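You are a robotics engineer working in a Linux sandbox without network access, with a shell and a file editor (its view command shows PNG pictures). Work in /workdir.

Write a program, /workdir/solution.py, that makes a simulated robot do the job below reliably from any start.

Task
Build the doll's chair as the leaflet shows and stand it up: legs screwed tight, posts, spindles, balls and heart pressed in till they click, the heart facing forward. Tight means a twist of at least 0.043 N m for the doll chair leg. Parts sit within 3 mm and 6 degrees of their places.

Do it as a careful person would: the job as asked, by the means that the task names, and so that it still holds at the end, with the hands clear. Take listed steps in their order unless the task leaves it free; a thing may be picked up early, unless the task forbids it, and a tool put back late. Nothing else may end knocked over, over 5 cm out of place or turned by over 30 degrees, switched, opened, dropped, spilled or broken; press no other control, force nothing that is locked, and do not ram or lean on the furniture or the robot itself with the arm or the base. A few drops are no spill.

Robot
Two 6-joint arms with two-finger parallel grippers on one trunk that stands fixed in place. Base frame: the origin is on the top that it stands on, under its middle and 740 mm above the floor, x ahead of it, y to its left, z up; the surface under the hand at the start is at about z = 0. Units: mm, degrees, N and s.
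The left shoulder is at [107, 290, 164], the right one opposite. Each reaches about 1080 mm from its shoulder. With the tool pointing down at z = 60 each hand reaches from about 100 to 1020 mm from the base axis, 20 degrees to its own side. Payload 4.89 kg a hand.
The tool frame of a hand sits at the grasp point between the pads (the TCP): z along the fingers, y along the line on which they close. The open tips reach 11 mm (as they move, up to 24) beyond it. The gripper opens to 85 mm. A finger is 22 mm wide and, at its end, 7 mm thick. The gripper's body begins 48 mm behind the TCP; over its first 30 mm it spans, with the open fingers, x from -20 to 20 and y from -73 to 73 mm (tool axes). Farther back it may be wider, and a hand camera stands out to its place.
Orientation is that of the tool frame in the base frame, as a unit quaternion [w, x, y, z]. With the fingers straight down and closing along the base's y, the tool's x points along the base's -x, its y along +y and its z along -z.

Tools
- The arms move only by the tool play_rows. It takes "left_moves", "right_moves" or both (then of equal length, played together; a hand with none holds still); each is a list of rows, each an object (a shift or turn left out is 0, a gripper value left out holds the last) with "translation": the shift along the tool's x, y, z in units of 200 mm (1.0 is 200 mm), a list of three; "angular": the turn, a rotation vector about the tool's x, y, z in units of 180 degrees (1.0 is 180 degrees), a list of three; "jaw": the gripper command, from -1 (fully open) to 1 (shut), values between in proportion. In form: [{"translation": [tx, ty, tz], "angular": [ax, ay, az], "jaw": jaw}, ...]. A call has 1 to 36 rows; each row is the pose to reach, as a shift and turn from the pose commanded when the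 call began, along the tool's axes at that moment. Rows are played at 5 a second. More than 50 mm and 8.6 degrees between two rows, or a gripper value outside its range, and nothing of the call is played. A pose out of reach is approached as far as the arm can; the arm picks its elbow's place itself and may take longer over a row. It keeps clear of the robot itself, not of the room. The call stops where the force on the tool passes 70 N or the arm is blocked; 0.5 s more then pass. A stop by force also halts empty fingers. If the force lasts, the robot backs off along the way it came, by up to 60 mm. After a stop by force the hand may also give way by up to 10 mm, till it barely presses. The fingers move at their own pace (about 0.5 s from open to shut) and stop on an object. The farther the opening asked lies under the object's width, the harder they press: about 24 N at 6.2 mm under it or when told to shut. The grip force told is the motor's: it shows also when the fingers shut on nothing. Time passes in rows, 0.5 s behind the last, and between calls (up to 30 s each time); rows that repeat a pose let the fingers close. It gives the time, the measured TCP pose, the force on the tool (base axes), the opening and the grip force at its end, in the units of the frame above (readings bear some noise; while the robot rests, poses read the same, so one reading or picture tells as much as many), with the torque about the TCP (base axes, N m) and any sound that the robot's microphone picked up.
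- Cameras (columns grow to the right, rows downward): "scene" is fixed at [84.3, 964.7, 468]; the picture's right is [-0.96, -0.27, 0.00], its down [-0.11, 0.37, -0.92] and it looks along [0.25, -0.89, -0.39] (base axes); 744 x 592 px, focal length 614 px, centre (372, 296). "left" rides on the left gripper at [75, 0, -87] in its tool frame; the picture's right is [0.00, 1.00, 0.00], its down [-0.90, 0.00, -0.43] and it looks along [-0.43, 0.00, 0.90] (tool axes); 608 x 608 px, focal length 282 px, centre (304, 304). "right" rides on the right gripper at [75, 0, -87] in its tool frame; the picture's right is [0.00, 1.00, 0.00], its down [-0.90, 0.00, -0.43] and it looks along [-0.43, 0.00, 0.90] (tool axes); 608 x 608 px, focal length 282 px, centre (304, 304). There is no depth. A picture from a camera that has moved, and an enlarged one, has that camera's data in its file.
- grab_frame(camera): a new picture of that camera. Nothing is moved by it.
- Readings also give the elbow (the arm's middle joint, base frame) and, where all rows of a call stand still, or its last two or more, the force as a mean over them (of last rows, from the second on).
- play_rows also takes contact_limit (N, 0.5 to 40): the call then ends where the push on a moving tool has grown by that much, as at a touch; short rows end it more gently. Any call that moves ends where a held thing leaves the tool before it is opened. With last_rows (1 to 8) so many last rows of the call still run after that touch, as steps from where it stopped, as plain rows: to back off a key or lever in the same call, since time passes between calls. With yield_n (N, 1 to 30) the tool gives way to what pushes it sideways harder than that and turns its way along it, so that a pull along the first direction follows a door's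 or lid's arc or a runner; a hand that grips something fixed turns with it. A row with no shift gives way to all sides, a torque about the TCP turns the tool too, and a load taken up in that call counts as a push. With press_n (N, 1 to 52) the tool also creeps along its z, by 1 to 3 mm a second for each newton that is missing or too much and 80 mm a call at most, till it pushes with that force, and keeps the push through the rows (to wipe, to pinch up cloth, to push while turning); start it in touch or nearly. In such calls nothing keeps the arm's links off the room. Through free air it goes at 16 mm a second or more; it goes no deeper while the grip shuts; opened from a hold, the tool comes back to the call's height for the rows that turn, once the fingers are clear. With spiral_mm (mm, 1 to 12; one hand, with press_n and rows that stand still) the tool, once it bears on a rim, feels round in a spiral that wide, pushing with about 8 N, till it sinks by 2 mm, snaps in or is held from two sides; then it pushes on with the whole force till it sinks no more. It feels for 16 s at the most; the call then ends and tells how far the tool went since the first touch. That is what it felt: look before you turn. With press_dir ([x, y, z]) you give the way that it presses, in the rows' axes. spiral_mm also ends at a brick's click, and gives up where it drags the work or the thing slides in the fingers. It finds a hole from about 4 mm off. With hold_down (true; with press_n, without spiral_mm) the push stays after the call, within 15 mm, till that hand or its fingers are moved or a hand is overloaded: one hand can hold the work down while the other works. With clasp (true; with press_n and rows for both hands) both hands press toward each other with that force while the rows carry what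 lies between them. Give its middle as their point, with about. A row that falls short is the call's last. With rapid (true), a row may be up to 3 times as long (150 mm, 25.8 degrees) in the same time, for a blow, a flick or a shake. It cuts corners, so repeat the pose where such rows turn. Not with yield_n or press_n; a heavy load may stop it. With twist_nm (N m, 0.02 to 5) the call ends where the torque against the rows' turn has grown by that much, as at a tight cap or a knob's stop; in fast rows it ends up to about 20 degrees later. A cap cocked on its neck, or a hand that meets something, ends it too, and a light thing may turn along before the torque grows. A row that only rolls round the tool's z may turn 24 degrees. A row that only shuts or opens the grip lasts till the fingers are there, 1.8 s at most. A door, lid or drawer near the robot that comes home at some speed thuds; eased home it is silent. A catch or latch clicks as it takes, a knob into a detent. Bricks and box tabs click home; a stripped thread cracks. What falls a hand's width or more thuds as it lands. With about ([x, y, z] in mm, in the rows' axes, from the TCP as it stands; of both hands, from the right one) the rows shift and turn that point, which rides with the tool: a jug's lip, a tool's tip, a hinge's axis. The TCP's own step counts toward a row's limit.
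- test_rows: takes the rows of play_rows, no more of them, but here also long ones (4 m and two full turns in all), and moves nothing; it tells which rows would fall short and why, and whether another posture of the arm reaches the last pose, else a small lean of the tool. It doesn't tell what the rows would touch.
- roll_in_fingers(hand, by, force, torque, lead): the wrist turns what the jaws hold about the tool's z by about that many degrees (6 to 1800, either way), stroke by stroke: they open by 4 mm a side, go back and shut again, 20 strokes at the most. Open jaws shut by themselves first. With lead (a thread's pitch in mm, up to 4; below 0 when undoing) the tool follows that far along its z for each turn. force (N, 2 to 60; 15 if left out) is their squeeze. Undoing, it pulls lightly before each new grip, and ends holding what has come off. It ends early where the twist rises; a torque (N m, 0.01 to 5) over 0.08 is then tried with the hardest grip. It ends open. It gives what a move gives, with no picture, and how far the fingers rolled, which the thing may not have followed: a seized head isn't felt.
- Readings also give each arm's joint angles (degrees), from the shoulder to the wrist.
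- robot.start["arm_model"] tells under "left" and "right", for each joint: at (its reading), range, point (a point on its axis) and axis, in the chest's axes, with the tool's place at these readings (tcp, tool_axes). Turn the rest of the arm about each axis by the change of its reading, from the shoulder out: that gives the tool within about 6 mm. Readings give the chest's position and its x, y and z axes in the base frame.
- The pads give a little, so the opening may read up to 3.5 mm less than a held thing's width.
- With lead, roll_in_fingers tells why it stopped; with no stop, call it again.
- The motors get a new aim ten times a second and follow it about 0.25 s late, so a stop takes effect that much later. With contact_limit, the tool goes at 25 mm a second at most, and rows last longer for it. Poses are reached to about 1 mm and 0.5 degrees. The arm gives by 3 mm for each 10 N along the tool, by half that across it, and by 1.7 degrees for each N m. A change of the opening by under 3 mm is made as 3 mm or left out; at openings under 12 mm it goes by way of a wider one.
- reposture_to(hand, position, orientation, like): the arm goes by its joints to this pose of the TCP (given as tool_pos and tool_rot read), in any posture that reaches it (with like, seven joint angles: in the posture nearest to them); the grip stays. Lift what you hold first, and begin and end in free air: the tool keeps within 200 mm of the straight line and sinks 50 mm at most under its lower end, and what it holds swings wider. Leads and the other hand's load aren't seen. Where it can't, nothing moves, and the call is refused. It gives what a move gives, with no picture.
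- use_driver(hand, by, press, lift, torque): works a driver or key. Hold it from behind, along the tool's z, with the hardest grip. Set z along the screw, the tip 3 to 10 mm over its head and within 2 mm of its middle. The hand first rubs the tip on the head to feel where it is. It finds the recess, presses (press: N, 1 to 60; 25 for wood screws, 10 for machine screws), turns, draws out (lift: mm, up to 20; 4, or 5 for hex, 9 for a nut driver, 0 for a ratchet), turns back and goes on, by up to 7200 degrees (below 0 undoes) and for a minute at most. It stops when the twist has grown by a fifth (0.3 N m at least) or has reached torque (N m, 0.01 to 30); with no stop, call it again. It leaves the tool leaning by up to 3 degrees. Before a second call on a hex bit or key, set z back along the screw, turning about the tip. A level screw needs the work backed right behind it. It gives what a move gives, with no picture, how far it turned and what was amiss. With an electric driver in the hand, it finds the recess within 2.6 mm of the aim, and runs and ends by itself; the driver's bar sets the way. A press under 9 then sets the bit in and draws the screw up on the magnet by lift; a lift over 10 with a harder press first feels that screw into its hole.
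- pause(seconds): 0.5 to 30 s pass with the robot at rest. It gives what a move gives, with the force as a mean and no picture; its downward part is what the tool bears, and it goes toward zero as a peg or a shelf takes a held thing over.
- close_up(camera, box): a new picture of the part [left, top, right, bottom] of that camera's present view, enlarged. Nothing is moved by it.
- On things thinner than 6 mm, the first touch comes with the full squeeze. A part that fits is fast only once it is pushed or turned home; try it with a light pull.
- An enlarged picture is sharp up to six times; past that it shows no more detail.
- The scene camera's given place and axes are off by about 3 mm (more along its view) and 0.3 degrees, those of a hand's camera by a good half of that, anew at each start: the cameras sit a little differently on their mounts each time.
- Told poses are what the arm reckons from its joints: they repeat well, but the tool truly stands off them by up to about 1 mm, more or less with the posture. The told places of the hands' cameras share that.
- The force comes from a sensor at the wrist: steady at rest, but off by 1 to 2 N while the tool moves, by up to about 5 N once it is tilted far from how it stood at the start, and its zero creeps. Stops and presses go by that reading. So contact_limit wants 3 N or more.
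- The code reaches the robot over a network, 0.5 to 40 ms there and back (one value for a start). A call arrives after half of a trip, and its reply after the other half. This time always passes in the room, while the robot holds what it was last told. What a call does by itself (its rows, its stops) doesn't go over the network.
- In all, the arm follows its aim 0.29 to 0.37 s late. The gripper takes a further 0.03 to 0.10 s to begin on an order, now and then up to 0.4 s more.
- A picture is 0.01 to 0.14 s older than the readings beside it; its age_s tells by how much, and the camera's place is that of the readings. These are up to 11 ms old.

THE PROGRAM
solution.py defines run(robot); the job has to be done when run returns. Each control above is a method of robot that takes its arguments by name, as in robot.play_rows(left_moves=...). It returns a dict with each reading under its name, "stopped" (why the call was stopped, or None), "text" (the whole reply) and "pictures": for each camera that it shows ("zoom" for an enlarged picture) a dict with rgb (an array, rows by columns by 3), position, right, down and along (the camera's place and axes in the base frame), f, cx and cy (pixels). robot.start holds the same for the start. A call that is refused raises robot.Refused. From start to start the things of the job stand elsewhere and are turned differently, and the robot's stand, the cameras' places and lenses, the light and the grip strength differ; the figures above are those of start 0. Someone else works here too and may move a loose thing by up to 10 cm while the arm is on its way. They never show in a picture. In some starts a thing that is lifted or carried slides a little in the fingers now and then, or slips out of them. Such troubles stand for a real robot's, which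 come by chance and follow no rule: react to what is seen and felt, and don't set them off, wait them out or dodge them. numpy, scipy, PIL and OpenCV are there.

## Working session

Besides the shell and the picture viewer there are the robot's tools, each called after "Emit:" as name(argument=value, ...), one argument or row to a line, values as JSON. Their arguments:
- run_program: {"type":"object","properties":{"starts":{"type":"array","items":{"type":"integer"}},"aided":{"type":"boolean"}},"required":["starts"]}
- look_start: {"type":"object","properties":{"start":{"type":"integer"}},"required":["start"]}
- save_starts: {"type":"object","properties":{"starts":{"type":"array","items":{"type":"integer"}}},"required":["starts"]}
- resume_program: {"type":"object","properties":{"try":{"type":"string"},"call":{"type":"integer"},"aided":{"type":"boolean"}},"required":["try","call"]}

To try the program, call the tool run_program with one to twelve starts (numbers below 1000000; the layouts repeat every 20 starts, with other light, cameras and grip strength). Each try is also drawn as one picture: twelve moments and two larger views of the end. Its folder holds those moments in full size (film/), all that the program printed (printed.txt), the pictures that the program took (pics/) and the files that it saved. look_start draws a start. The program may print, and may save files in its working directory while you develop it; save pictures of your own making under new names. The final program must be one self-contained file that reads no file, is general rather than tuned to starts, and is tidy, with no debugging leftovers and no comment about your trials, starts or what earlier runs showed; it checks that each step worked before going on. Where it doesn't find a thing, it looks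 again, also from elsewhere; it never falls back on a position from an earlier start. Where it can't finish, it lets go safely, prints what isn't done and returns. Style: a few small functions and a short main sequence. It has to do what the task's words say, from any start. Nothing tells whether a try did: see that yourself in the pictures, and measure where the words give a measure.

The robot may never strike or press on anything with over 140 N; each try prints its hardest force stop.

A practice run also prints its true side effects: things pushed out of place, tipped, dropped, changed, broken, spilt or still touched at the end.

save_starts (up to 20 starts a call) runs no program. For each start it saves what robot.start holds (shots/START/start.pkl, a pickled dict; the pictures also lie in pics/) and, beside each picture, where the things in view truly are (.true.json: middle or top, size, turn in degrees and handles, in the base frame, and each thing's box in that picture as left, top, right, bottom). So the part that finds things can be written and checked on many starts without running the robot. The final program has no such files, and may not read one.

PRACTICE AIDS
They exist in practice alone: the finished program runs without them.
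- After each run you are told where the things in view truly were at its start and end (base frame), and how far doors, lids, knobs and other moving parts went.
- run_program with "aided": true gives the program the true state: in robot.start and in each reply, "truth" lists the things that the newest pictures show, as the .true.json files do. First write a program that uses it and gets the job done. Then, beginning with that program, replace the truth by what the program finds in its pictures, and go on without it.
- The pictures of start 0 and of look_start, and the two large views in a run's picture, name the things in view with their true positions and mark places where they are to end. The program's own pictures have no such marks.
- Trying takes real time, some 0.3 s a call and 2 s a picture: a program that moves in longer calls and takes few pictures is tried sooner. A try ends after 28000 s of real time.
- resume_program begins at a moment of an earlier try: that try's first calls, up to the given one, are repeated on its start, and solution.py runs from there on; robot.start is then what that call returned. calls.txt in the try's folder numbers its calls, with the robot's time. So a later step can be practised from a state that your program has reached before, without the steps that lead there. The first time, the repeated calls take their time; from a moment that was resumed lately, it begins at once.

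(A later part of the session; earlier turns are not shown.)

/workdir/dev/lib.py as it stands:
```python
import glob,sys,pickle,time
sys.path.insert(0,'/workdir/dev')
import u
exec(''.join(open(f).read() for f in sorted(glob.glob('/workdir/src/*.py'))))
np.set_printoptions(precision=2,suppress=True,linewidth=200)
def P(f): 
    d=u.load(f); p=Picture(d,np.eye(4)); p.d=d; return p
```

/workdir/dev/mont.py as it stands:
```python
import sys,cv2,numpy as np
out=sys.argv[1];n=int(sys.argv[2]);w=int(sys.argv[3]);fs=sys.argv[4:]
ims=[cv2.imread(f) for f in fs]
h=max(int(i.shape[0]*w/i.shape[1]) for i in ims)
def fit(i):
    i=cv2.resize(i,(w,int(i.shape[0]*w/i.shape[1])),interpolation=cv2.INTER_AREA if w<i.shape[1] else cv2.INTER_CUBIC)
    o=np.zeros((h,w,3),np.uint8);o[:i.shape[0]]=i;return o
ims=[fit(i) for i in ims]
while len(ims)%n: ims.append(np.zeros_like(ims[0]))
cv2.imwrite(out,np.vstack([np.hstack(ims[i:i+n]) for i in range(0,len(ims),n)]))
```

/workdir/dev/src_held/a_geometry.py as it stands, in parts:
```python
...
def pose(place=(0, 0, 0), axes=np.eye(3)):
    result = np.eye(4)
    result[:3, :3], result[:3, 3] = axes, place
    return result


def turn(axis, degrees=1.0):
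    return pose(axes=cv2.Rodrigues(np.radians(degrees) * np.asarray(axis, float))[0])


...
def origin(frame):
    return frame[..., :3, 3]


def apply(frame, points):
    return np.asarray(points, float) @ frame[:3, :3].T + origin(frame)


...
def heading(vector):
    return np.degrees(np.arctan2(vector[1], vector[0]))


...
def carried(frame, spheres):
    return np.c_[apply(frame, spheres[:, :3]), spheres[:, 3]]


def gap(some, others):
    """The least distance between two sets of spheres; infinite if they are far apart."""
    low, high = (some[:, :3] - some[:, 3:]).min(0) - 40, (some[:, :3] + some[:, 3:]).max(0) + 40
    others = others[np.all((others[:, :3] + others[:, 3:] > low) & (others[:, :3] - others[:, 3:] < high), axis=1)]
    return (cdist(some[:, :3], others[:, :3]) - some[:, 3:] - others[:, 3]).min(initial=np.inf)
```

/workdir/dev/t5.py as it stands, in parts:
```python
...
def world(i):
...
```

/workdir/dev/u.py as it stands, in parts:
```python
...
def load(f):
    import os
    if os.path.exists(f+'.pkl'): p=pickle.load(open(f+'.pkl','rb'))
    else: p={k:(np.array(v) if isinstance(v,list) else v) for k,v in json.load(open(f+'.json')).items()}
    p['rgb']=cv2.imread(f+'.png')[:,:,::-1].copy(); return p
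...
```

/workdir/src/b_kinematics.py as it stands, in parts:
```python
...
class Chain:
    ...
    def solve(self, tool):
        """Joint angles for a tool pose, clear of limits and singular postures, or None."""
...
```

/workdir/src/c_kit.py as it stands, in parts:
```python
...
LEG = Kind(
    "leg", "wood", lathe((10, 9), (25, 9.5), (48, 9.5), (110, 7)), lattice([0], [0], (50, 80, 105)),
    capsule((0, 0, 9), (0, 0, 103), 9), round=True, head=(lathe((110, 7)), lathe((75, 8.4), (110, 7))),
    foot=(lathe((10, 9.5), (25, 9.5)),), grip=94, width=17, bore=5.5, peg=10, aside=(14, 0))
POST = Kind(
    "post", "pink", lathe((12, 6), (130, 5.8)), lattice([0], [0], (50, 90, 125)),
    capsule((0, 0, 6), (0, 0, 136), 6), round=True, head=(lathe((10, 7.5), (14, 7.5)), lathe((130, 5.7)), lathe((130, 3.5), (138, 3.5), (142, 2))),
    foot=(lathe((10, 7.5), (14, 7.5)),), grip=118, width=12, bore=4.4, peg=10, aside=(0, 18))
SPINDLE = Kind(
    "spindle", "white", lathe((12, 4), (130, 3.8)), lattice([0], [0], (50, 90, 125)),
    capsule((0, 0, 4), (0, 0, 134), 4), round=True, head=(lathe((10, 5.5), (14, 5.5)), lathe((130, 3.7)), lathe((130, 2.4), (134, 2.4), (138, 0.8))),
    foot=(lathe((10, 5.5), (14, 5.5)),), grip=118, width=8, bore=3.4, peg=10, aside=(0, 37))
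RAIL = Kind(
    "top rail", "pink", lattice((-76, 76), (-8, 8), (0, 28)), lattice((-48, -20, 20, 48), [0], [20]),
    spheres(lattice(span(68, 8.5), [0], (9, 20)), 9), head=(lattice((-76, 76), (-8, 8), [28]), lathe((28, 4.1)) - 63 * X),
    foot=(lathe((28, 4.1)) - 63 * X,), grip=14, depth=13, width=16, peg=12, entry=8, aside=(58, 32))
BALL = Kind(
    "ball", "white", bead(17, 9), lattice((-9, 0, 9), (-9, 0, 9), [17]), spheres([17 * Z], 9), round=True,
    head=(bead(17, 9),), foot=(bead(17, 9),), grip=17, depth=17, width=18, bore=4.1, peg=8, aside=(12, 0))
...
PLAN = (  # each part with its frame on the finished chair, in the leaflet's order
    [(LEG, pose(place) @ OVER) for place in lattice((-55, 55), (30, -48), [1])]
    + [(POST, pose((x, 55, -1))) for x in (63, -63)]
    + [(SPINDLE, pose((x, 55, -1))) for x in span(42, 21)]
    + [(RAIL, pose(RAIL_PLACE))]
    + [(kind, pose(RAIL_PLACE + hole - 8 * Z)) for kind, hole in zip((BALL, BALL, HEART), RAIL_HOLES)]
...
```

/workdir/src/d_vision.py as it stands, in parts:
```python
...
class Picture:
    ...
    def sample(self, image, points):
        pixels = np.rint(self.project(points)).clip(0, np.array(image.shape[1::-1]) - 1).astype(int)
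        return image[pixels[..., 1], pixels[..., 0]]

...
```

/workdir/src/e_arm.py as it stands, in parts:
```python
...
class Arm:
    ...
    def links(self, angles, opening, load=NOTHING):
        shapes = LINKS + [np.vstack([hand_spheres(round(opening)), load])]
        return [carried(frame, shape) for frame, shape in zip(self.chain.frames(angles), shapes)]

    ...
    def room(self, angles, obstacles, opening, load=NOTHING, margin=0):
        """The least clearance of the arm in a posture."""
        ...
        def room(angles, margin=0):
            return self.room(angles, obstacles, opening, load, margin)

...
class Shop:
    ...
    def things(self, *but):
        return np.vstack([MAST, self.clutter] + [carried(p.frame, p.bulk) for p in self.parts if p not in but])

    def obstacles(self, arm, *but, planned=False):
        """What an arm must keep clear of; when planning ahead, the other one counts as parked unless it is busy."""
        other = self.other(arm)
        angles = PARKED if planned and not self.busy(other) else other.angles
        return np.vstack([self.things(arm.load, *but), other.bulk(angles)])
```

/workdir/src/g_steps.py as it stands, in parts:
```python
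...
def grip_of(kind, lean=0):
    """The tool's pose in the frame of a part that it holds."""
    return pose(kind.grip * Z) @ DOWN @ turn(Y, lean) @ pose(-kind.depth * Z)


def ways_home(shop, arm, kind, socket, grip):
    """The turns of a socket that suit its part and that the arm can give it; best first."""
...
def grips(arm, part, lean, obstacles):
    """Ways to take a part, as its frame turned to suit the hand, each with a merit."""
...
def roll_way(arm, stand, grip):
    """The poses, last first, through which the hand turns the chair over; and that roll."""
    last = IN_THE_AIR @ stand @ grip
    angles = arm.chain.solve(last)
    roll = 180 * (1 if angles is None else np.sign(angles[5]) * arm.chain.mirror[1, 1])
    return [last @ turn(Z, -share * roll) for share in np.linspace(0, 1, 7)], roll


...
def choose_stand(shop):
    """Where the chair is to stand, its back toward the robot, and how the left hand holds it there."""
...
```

```bash
cd /workdir; grep -a -E '^\[(3[6-9]|4[0-6])\|' runs/026_start30/moves.txt | cut -c1-420; dev/lg 026_start30 0 60; dev/lg 026_start77 255 400 | grep -v pick | head -50; dev/lg 026_start33 490 560 | grep -i ball
```

```text
[37|81.9] l travel<view_sockets  p=[272.4, -85.9, 139.6] q6=-40.9 F=[-0.5, 0.8, 0.6] T=[-0.13, -0.06, 0.0] w=30.4 g=0.1  
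[39|86.8] l travel<view_sockets  p=[225.4, -32.6, 269.1] q6=-130.4 F=[0.3, 0.2, -0.2] T=[-0.03, 0.06, -0.01] w=30.4 g=0.1  
[41|91.2] l travel<pick  p=[229.1, 231.6, 163.5] q6=-124.1 F=[-0.2, 0.2, 0.9] T=[-0.02, -0.04, 0.01] w=30.4 g=0.1  
[43|92.2] l pick<fit  p=[230.1, 232.0, 159.3] q6=-124.3 F=[0.1, -0.1, 0.8] T=[0.0, 0.01, 0.01] w=30.4 g=0.1  
[44|95.6] l pick<fit {'contact_limit': 6} p=[230.1, 230.8, 104.5] q6=-124.0 F=[-0.4, 0.8, 0.8] T=[-0.12, -0.05, 0.01] w=30.4 g=0.0  
[45|96.7] l grasp<pick  p=[230.1, 230.8, 104.6] q6=-124.0 F=[-0.1, 0.7, 1.3] T=[-0.14, -0.09, 0.02] w=16.3 g=43.3  
[46|97.9] l pick<fit  p=[229.7, 231.0, 123.7] q6=-124.0 F=[-0.3, 0.5, -0.3] T=[-0.08, -0.04, 0.0] w=16.3 g=42.7  held err=[ 0.5  0.5 -0.9] dyaw=0.0 tilt=179
[22|25] survey 55s 480 seat [276 -36]; leg [196 204]; leg [229 231]; leg [223 171]; leg [169 237]; leg [163 177]; spin [208 -240]; post [242 -201]; po
[31|63] misfit 0.1 0.04
[31|63] calibrated right [0.65, 0.58, 0.64] [-0.05, -0.11, -0.05]
[40|87] misfit 0.16 0.07
[40|87] calibrated left [0.68, -0.77, -4.19] [-0.24, 0.17, 0.06]
[40|87] grip 0s left leg [228.7 231. 10.] lean 0
[42|91] pick l leg s=0.71 d=[-1.1 0.6] r=[0.] at [230. 231.3 10.] err=[1. 0.3] dyaw=0.0 tilt=180
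[48|102] sight_chair l seat s=0.70 d=[0.8 -0.8] r=[-0.1] at [274.9 -35.5 9.] err=[0.9 -0.5] dyaw=-0.3 tilt=180
[49|102] ['line_up', 'fit'] ['heard: thud', 'stopped in row 4 (left hand): the held thing left the tool; the commanded pose is now the measured one']
[272|509] DONE 4 real 539s
[293|541] find_loose l top rail s=0.77 d=[6. 0.3] r=[-0.2] at [167.3 38.9] err=[0.3 0.9] dyaw=0.4 tilt=0
[295|575] find_loose l ball s=0.60 d=[-0. -0.7] r=[0.] at [470. -6.7] err=[-0. 0.3] dyaw=0.0 tilt=0
[298|585] find_loose r ball NONE s=0.26 d=[7.6 -11.4] r=[0.] at [477.6 -341.4] err=[7.6 -334.4] dyaw=0.0 tilt=0
[301|594] find_loose l ball NONE s=0.82 d=[-1.8 -5.1] r=[0.] at [202.2 368.9] err=[0.2 -0.1] dyaw=0.0 tilt=0
[304|602] find_loose r ball NONE s=0.09 d=[1.2 -6.2] r=[0.] at [379.2 -404.2] err=[-90.8 -397.2] dyaw=0.0 tilt=0
[307|613] find_loose l ball NONE s=0.13 d=[-0.3 3.9] r=[0.] at [633.7 189.9] err=[163.7 196.9] dyaw=0.0 tilt=0
[310|624] find_loose r ball NONE s=0.27 d=[-9.7 -10.1] r=[0.] at [416.3 -340.1] err=[-53.7 -333.1] dyaw=0.0 tilt=0
[313|633] find_loose l heart s=0.66 d=[-0.9 0.1] r=[4.1] at [369.1 175.8] err=[0.1 -0.2] dyaw=-0.2 tilt=0
[335|676] find_loose l top rail s=0.77 d=[-0.3 0.8] r=[-0.2] at [167.4 38.6] err=[0.4 0.6] dyaw=0.5 tilt=0
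[337|711] find_loose l ball NONE s=0.81 d=[0.1 -1.1] r=[0.] at [202.1 368.9] err=[0.1 -0.1] dyaw=0.0 tilt=0
[339|717] find_loose l ball s=0.67 d=[-0.1 -0.8] r=[0.] at [469.9 -6.8] err=[-0.1 0.2] dyaw=0.0 tilt=0
[342|727] find_loose r ball NONE s=0.28 d=[8.9 -10.5] r=[0.] at [478.9 -340.5] err=[8.9 -333.5] dyaw=0.0 tilt=0
[344|730] find_loose r ball NONE s=0.12 d=[10.9 -4.2] r=[0.] at [390.9 -402.2] err=[-79.1 -395.2] dyaw=0.0 tilt=0
[347|741] find_loose l ball NONE s=0.13 d=[-0.5 7.5] r=[0.] at [633.5 193.5] err=[163.5 200.5] dyaw=0.0 tilt=0
[350|752] find_loose r ball NONE s=0.30 d=[-11. -11.4] r=[0.] at [415. -341.4] err=[-55. -334.4] dyaw=0.0 tilt=0
[353|762] find_loose l heart s=0.67 d=[-0.8 0.3] r=[4.5] at [369.1 176.1] err=[0.1 0.1] dyaw=0.2 tilt=0
[375|812] find_loose l top rail s=0.75 d=[-0.3 0.7] r=[-0.2] at [167.4 38.5] err=[0.4 0.5] dyaw=0.4 tilt=0
[377|848] find_loose l ball NONE s=0.81 d=[0. 1.] r=[0.] at [202. 369.] err=[0. -0.] dyaw=0.0 tilt=0
[379|854] find_loose l ball s=0.62 d=[-0.2 -0.8] r=[0.] at [469.8 -6.8] err=[-0.2 0.2] dyaw=0.0 tilt=0
[382|864] find_loose r ball NONE s=0.25 d=[-5.2 0.2] r=[0.] at [462.8 -327.8] err=[-7.2 -320.8] dyaw=0.0 tilt=0
[384|867] find_loose r ball NONE s=0.20 d=[0.3 2.1] r=[0.] at [424.3 -325.9] err=[-45.7 -318.9] dyaw=0.0 tilt=0
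[386|869] find_loose r ball NONE s=0.11 d=[4.6 -2.1] r=[0.] at [392.6 -402.1] err=[-77.4 -395.1] dyaw=0.0 tilt=0
[389|881] find_loose l ball NONE s=0.30 d=[-3.3 -0.1] r=[0.] at [124.7 607.9] err=[-77.3 238.9] dyaw=0.0 tilt=0
[391|888] find_loose l heart s=0.76 d=[-1.1 0.3] r=[4.5] at [368.8 175.9] err=[-0.2 -0.1] dyaw=0.3 tilt=0
[494|930] grip 0s left ball [277. 594.5] lean 0
[496|934] pick l ball s=0.53 d=[-0.1 0.3] r=[0.] at [277.1 594.1] err=[0.1 0.1] dyaw=0.0 tilt=0
[508|953] line_up l ball s=0.35 d=[-0.3 -1.] r=[0.] at [345.2 237.9 269.1] err=[0.1 -0.3 0.1] dyaw=0.0 tilt=1
[517|965] grip 0s left ball [450. -254. 12.] lean 0
[519|970] pick l ball NONE s=0.22 d=[-5.5 -7.2] r=[0.] at [455.6 -261.2 12.] err=[110.6 -488.2 -246.] dyaw=0.0 tilt=0
[542|1031] find_loose r ball NONE s=0.30 d=[9. -12.] r=[0.] at [477. -140.] err=[132. -367. -258.] dyaw=0.0 tilt=0
[545|1042] find_loose l ball s=0.71 d=[1.4 -0.8] r=[0.] at [359.4 617.2] err=[0.4 0.2] dyaw=0.0 tilt=0
[547|1045] survey 57s 1329 leg [232 476]; spin [352 8]; seat [397 293]; fini [278 -188]; ball [359 617]; hear [497 612]
[547|1045] grip 0s left ball [359.4 617.2] lean 0
[549|1048] pick l ball s=0.46 d=[0.1 0.5] r=[0.] at [359. 617.] err=[-0. -0.] dyaw=0.0 tilt=0
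```

View /workdir/runs/026_start30/film.png

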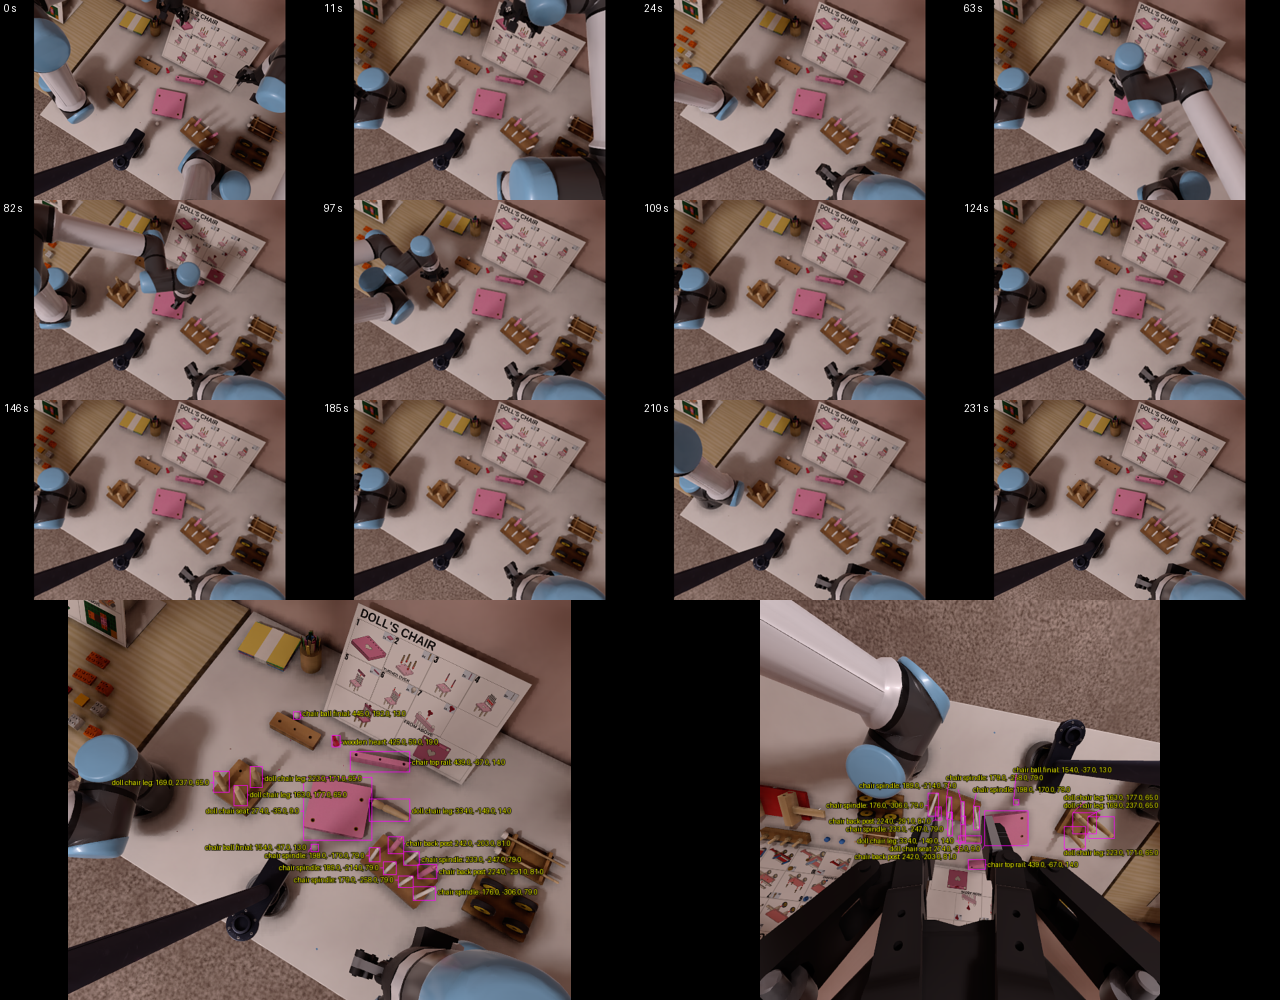

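```bash
cd /workdir/dev; python3 - <<'E'
from lib import *
for f in sorted(glob.glob('../runs/026_start30/z*.pkl')):
    d=pickle.load(open(f,'rb'))
    T=[(t['centre'],t['tilt']) for t in d['truth'] if 'chair spindle' in t['name'] and t['centre'][1]<-290]
    if T and T!=globals().get('L'): print(f[-9:-4],d['hand'][0],d['position'],T); L=T
for run,n in (('026_start77',301),('026_start77',295),('026_start77',298),('026_start33',545),('026_start77',389)):
    p=P(f'/workdir/runs/{run}/z{n:04d}'); cam,o,f,r,res=pickle.load(open(f'/workdir/runs/{run}/o{n:04d}.pkl','rb'))
    s=cv2.GaussianBlur(p.light,(0,0),2); ch=s[...,[0,2]]-s[...,[1]]
    print(n,'median',np.median(ch.reshape(-1,2),0),'probes',p.sample(ch,apply(res[0],BALL.probes)).round(2).tolist())
E
R=../runs/026_start77; python3 mont.py m.jpg 4 400 $R/o0301.jpg $R/o0295.jpg $R/o0298.jpg $R/z0286.png; ./mv 026_start30 60 110 | cut -c1-70
```

```text
z0005 r [ 204.  -160.3  518.2] [([170.0, -302.0, 79.0], 0)]
z0092 r [ 323.3 -380.1  517.9] [([176.0, -306.0, 79.0], 7)]
301 median [ 0.35 -0.21] probes [[0.3799999952316284, -0.25], [0.38999998569488525, -0.23999999463558197], [0.36000001430511475, -0.23999999463558197], [0.33000001311302185, -0.2199999988079071], [0.3499999940395355, -0.23000000417232513], [0.38999998569488525, -0.23999999463558197], [0.38999998569488525, -0.27000001072883606], [0.3199999928474426, -0.20000000298023224], [0.3700000047683716, -0.25999999046325684]]
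295 median [ 0.16 -0.09] probes [[0.23000000417232513, -0.12999999523162842], [0.2800000011920929, -0.17000000178813934], [0.17000000178813934, -0.10000000149011612], [0.25, -0.15000000596046448], [0.23000000417232513, -0.12999999523162842], [0.1599999964237213, -0.09000000357627869], [0.25999999046325684, -0.17000000178813934], [0.23999999463558197, -0.18000000715255737], [0.15000000596046448, -0.09000000357627869]]
298 median [ 0.15 -0.09] probes [[0.3199999928474426, -0.41999998688697815], [0.3199999928474426, -0.4099999964237213], [0.5199999809265137, -0.5400000214576721], [0.4399999976158142, -0.6100000143051147], [0.6600000262260437, -0.49000000953674316], [0.23999999463558197, -0.15000000596046448], [0.49000000953674316, -0.3199999928474426], [0.44999998807907104, -0.27000001072883606], [0.3700000047683716, -0.25]]
545 median [ 0.09 -0.01] probes [[0.07999999821186066, -0.019999999552965164], [0.07000000029802322, -0.009999999776482582], [0.07999999821186066, -0.009999999776482582], [0.14000000059604645, -0.05000000074505806], [0.11999999731779099, -0.029999999329447746], [0.09000000357627869, -0.019999999552965164], [0.18000000715255737, -0.05000000074505806], [0.23000000417232513, -0.07999999821186066], [0.10000000149011612, -0.009999999776482582]]
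389 median [ 0.21 -0.17] probes [[0.14000000059604645, -0.07999999821186066], [0.23000000417232513, -0.15000000596046448], [0.27000001072883606, -0.1899999976158142], [0.12999999523162842, -0.07999999821186066], [0.28999999165534973, -0.18000000715255737], [0.25999999046325684, -0.18000000715255737], [0.14000000059604645, -0.07999999821186066], [0.3199999928474426, -0.23000000417232513], [0.2800000011920929, -0.1899999976158142]]
[60|124.0] r travel<park p=[-13.0,-256.9,489.0] q6=75.6 F=[1.0,-0.4,-0
[61|129.4] l travel<look_round p=[279.6,189.4,429.0] q6=21.2 F=[-1.2,0
[64|132.2] l travel<look_round p=[439.9,224.7,429.5] q6=8.6 F=[0.2,0.7
[67|133.6] l look_round<survey p=[439.7,179.4,429.4] q6=14.8 F=[0.2,0.
[70|145.8] l travel<park p=[-11.9,259.6,490.9] q6=53.6 F=[0.1,0.4,0.0]
[71|149.0] r travel<look_round p=[239.9,-211.4,430.2] q6=20.2 F=[0.3,-
[74|153.4] r travel<look_round p=[331.1,160.0,430.5] q6=53.2 F=[-0.2,-
[77|154.8] r look_round<survey p=[330.7,114.7,430.3] q6=50.5 F=[0.0,-0
[80|159.4] r travel<park p=[-12.3,-257.3,489.8] q6=90.7 F=[-0.3,-0.9,-
[81|162.7] l travel<look_round p=[239.8,219.4,429.8] q6=17.9 F=[-0.1,0
[84|166.7] l travel<look_round p=[338.9,-100.5,429.8] q6=48.3 F=[-0.1,
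[87|168.0] l look_round<survey p=[338.9,-55.3,429.8] q6=45.1 F=[0.2,0.
[90|184.7] l travel<park p=[-11.0,259.0,490.0] q6=84.1 F=[0.6,0.0,0.8]
[91|189.4] r travel<look_round p=[399.0,-380.8,430.0] q6=-16.0 F=[0.6,
[94|192.8] r travel<look_round p=[560.3,-199.9,430.4] q6=10.0 F=[0.1,-
[97|194.2] r look_round<survey p=[560.4,-155.3,430.0] q6=14.6 F=[0.1,-
[100|199.6] r travel<park p=[-12.3,-256.9,489.4] q6=55.8 F=[0.4,-1.2,-
[101|205.1] l travel<look_round p=[300.9,619.3,428.6] q6=-64.8 F=[0.7,
[104|208.7] l travel<look_round p=[519.2,449.0,429.8] q6=-20.4 F=[0.0,
[107|210.1] l look_round<survey p=[519.1,404.8,429.8] q6=-14.9 F=[0.4,
[110|231.2] l travel<park p=[-12.4,259.8,491.9] q6=24.7 F=[0.0,-0.6,0.[ WARN:0@0.013] global loadsave.cpp:275 findDecoder imread_('../runs/026_start77/z0286.png'): can't open/read file: check file path/integrity
Traceback (most recent call last):
  File "/workdir/dev/mont.py", line 4, in <module>
    h=max(int(i.shape[0]*w/i.shape[1]) for i in ims)
  File "/workdir/dev/mont.py", line 4, in <genexpr>
    h=max(int(i.shape[0]*w/i.shape[1]) for i in ims)
              ^^^^^^^
AttributeError: 'NoneType' object has no attribute 'shape'
```

View /workdir/dev/m.jpg

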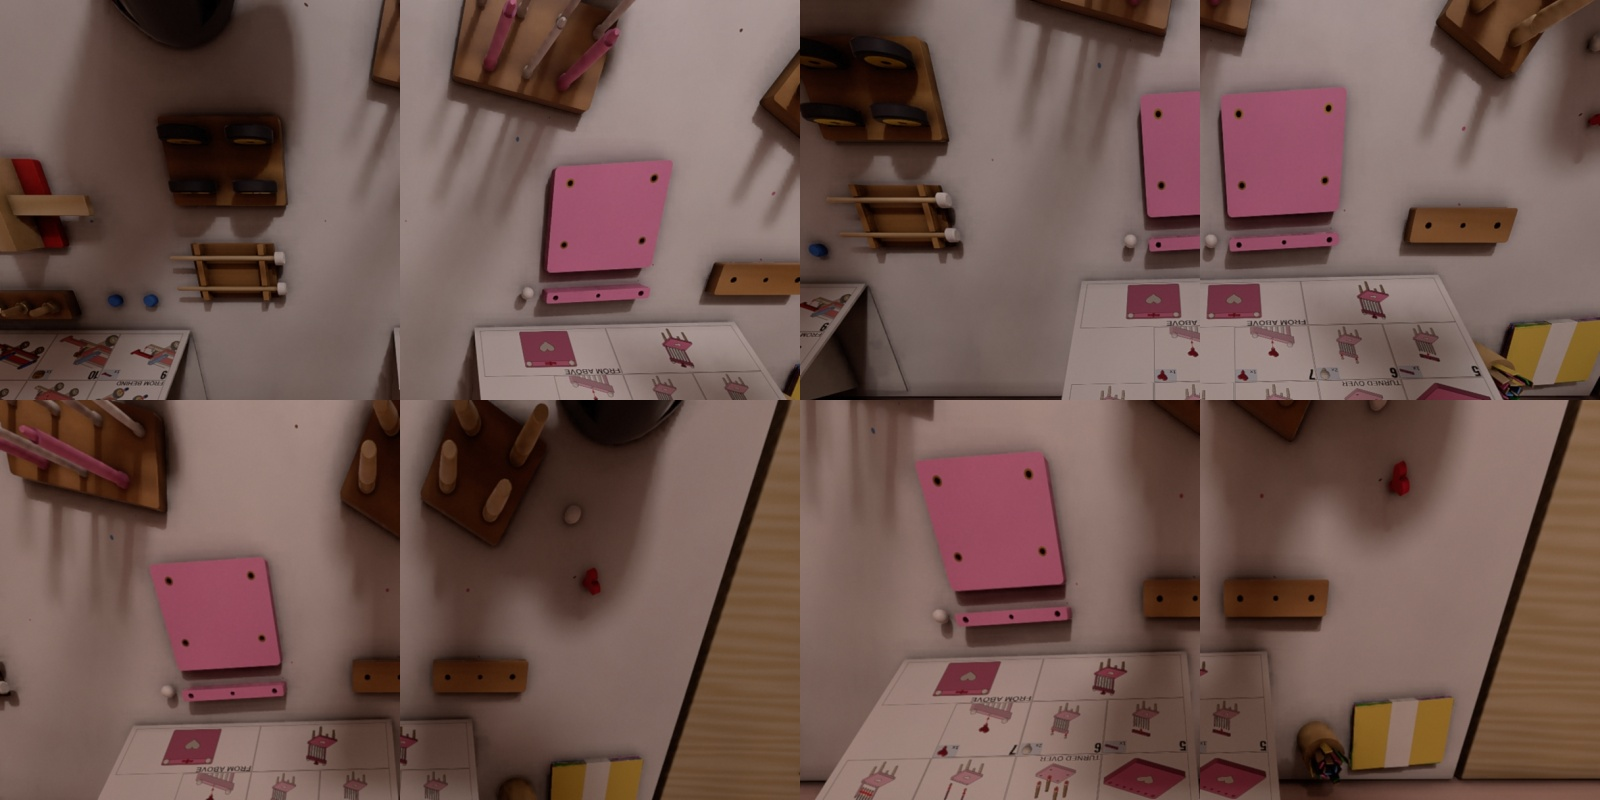

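```bash
cd /workdir/dev; ./lg 026_start24 20 330 170 | grep -E 'grip|stand|survey|pick'; ./mv 026_start24 303 313; ls ../runs/026_start24/*.pkl | grep -E 'state|survey'; python3 - <<'E'
from t5 import *
shop=world(4); f=sorted(glob.glob('../runs/026_start24/survey*.pkl'),key=len)[-1]; cl,parts=pickle.load(open(f,'rb')); shop.clutter=cl
shop.parts=[p for p in shop.parts if p.kind is not LEG]; shop.seat.fitted=PLAN[:4]; shop.seat.frame=dict(parts)['seat']
stand,grip=choose_stand(shop); print(origin(stand),heading(stand[:,0]),grip[1,0])
way,roll=roll_way(shop.left,stand,grip); a=shop.left
for up in range(0,400,40):
    q=a.chain.solve(pose(up*Z)@way[-1]@pose(-55*Z)); print(up,q,a.room(q,shop.things(shop.seat),60),a.room(q,shop.things(shop.seat),60,margin=18))
E
```

```text
[22|26] survey 48s 574 seat [321 17]; leg [160 264]; leg [118 253]; leg [147 304]; leg [173 224]; leg [200 277]; spin [136 -108]; post [170 -69]; post [151 -157]; spin [1
[40|88] grip 0s left leg [200.4 276.9 10.] lean 0
[42|92] pick l leg s=0.74 d=[-4.1 3.1] r=[0.] at [205.2 275.3 10.] err=[0.2 -0.7] dyaw=0.0 tilt=180
[97|198] grip 0s left leg [172.9 223.6 10.] lean 0
[99|203] pick l leg s=0.73 d=[-3.6 -1.3] r=[-0.] at [176.5 222.1 10.] err=[-0.5 -0.9] dyaw=0.0 tilt=180
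[156|304] grip 0s left leg [117.7 252.8 10.3] lean 0
[158|308] pick l leg s=0.34 d=[4.7 -4.3] r=[0.] at [123.9 253.5 9.2] err=[0.5 1.9 -3.6] dyaw=0.0 tilt=164
[214|408] grip 0s right leg [147.1 304.4 10.] lean 0
[217|419] pick r leg s=0.64 d=[-4.5 -2.3] r=[-0.] at [152.2 304.4 10.] err=[0.2 0.4] dyaw=0.0 tilt=180
[302|601] survey 109s 979 seat [322 17]; leg [160 264]; spin [136 -108]; post [170 -69]; post [151 -157]; spin [160 -113]; spin [126 -37]; spin [116 -81]; spin [107 -125]
[302|601] stand 11s [420. 340. 109.] 100 -1.0
[303|616.0] l travel<park p=[-11.7,256.2,489.8] q6=12.3 F=[0.1,-0.5,0.1] T=[0.06,-0.01,0.02] w=25.5 g=0.1 
[304|621.9] r travel<lift_by_leg p=[275.1,-39.5,181.6] q6=-99.1 F=[1.1,0.2,0.0] T=[-0.02,0.18,-0.03] w=31.5 g=0.1 
[306|624.1] r lift_by_leg<stand_up p=[276.1,-39.0,152.7] q6=-99.1 F=[1.0,-0.1,0.5] T=[0.03,0.17,-0.01] w=31.5 g=0.0 
[307|627.4] r lift_by_leg<stand_up {6} p=[276.3,-39.7,100.9] q6=-99.2 F=[1.5,0.7,0.2] T=[-0.07,0.26,-0.03] w=31.5 g=0.1 
[308|628.4] r grasp<lift_by_leg p=[276.2,-39.8,101.8] q6=-99.2 F=[1.0,0.4,-0.5] T=[-0.1,0.25,-0.03] w=16.7 g=22.6 
[309|630.5] r lift_by_leg<stand_up p=[276.7,-40.2,131.2] q6=-99.4 F=[1.0,0.1,-3.2] T=[-0.14,0.29,-0.04] w=16.7 g=22.5 held err=[1.1 3.4 3.5] dyaw=0.6 tilt=178
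[310|634.8] r travel<lift_by_leg p=[381.6,277.5,302.2] q6=-93.7 F=[1.0,-0.4,-2.7] T=[-0.07,0.27,-0.03] w=16.7 g=22.6 held err=[0.5 2.9 3.3] dyaw=0.7 tilt=177
[311|640.1] l travel<look_round p=[280.2,192.4,605.9] q6=21.2 F=[0.4,-0.1,-1.6] T=[0.01,0.04,0.03] w=25.5 g=0.2 left hand out of reach,approached as far as the arm can: row 13 (row 13: the arm would m
[312|643.0] l travel<look_round p=[440.5,226.6,558.3] q6=8.8 F=[-0.3,-0.4,-0.5] T=[0.06,-0.07,0.03] w=25.5 g=0.1 left hand out of reach,approached as far as the arm can: row 11 (row 11: the arm would 
../runs/026_start24/state0097.pkl
../runs/026_start24/state0156.pkl
../runs/026_start24/state0214.pkl
../runs/026_start24/state0275.pkl
../runs/026_start24/survey22.pkl
../runs/026_start24/survey302.pkl
[420. 340. 109.] 100.0 -1.0
0 [-61.94  13.1  120.24  43.34  51.94 -90.  ] 80.57653154250121 80.57653154250121
40 [-61.94   9.13 117.65  36.78  51.94 -90.  ] 80.22728533316607 80.22728533316607
80 [-61.94   5.81 114.51  30.32  51.94 -90.  ] 83.36151321384187 83.36151321384187
120 [-61.94   3.14 110.86  24.    51.94 -90.  ] 84.40935567520629 84.40935567520629
160 [-61.94   1.11 106.72  17.83  51.94 -90.  ] 74.24964255428091 74.24964255428091
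200 [-61.94  -0.31 102.1   11.79  51.94 -90.  ] 64.7133170148264 64.7133170148264
240 [-61.94  -1.15  97.01   5.86  51.94 -90.  ] 54.08730428616565 54.08730428616565
280 [-61.94  -1.43  91.42  -0.    51.94 -90.  ] 43.47435577997359 43.47435577997359
320 [-61.94  -1.15  85.3   -5.85  51.94 -90.  ] 33.9524746248166 33.9524746248166
360 [-61.94  -0.32  78.56 -11.76  51.94 -90.  ] 25.740137632797484 25.740137632797484
```

```bash
cd /workdir/dev; python3 - <<'E'
from t5 import *
shop=world(12)
for f in sorted(glob.glob('../runs/026_start52/survey*.pkl'),key=lambda f:(len(f),f)):
    cl,parts=pickle.load(open(f,'rb')); rail=dict(parts).get('top rail')
    if rail is None: continue
    d=cdist(cl[:,:3],carried(rail,RAIL.bulk)[:,:3]).min(1); print(f,len(cl),origin(rail),cl[np.argsort(d)[:4],:3].round().tolist(),[(n,origin(x).round().tolist()) for n,x in parts if 'hol' in n or n=='seat'])
    near=cl[norm(cl[:,:2]-origin(rail)[:2],axis=1)<70]; print(len(near),near[np.argsort(-near[:,2])[:8],:3].round().tolist())
shop.clutter=cl; shop.parts=[p for p in shop.parts if p.kind not in(LEG,POST,SPINDLE)]; shop.seat.fitted=PLAN[:11]; shop.seat.frame=dict(parts)['seat']
r=[p for p in shop.parts if p.kind is RAIL][0]
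for a in shop.arms:
    print(a.name,len(ways_home(shop,a,RAIL,PLAN[11][1],grip_of(RAIL))),[m for m,f in grips(a,r,0,shop.obstacles(a,r,planned=True))])
    for s in (0,180):
        q=a.chain.solve(r.frame@turn(Z,s)@grip_of(RAIL)); print(q, q is not None and [round(min(99,gap(l,shop.things(r)))) for l in a.links(q,30)])
E
```

```text
../runs/026_start52/survey308.pkl 923 [486.23 144.46   0.  ] [[513.0, 61.0, 18.0], [519.0, 78.0, 19.0], [528.0, 192.0, 15.0], [526.0, 149.0, 18.0]] [('seat', [390.0, 176.0, 9.0]), ('leg holder', [328.0, 388.0, 0.0]), ('spindle holder', [360.0, -60.0, 0.0]), ('finial holder', [454.0, 376.0, 0.0])]
11 [[500.0, 145.0, 111.0], [496.0, 150.0, 111.0], [504.0, 141.0, 106.0], [500.0, 139.0, 101.0], [522.0, 94.0, 35.0], [542.0, 150.0, 25.0], [533.0, 186.0, 24.0], [526.0, 149.0, 18.0]]
../runs/026_start52/survey501.pkl 1320 [486.09 144.39   0.  ] [[513.0, 61.0, 18.0], [497.0, 212.0, 55.0], [492.0, 216.0, 57.0], [519.0, 78.0, 19.0]] [('leg holder', [328.0, 388.0, 0.0]), ('spindle holder', [360.0, -60.0, 0.0]), ('finial holder', [454.0, 376.0, 0.0]), ('seat', [168.0, -14.0, 109.0])]
14 [[500.0, 145.0, 111.0], [496.0, 150.0, 111.0], [504.0, 141.0, 106.0], [500.0, 139.0, 101.0], [500.0, 212.0, 72.0], [491.0, 204.0, 59.0], [497.0, 212.0, 55.0], [522.0, 94.0, 35.0]]
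../runs/026_start52/survey523.pkl 1688 [486.17 144.64   0.  ] [[513.0, 61.0, 18.0], [497.0, 212.0, 55.0], [492.0, 216.0, 57.0], [519.0, 78.0, 19.0]] [('leg holder', [328.0, 388.0, 0.0]), ('spindle holder', [360.0, -60.0, 0.0]), ('finial holder', [454.0, 376.0, 0.0]), ('seat', [168.0, -14.0, 109.0])]
14 [[500.0, 145.0, 111.0], [496.0, 150.0, 111.0], [504.0, 141.0, 106.0], [500.0, 139.0, 101.0], [500.0, 212.0, 72.0], [491.0, 204.0, 59.0], [497.0, 212.0, 55.0], [522.0, 94.0, 35.0]]
left 2 []
[ 17.52  18.43 121.07 139.5   90.   103.52] [99, 99, 99, 99, 99, -30, 8]
[ 17.52  18.43 121.07 139.5   90.   -76.48] [99, 99, 99, 99, 99, -30, 8]
right 1 []
[ 42.07  39.71  84.75 124.47  90.   -43.93] [99, 99, 99, 99, 99, -30, 8]
[ 42.07  39.71  84.75 124.47  90.   136.07] [99, 99, 99, 99, 99, -30, 8]
```

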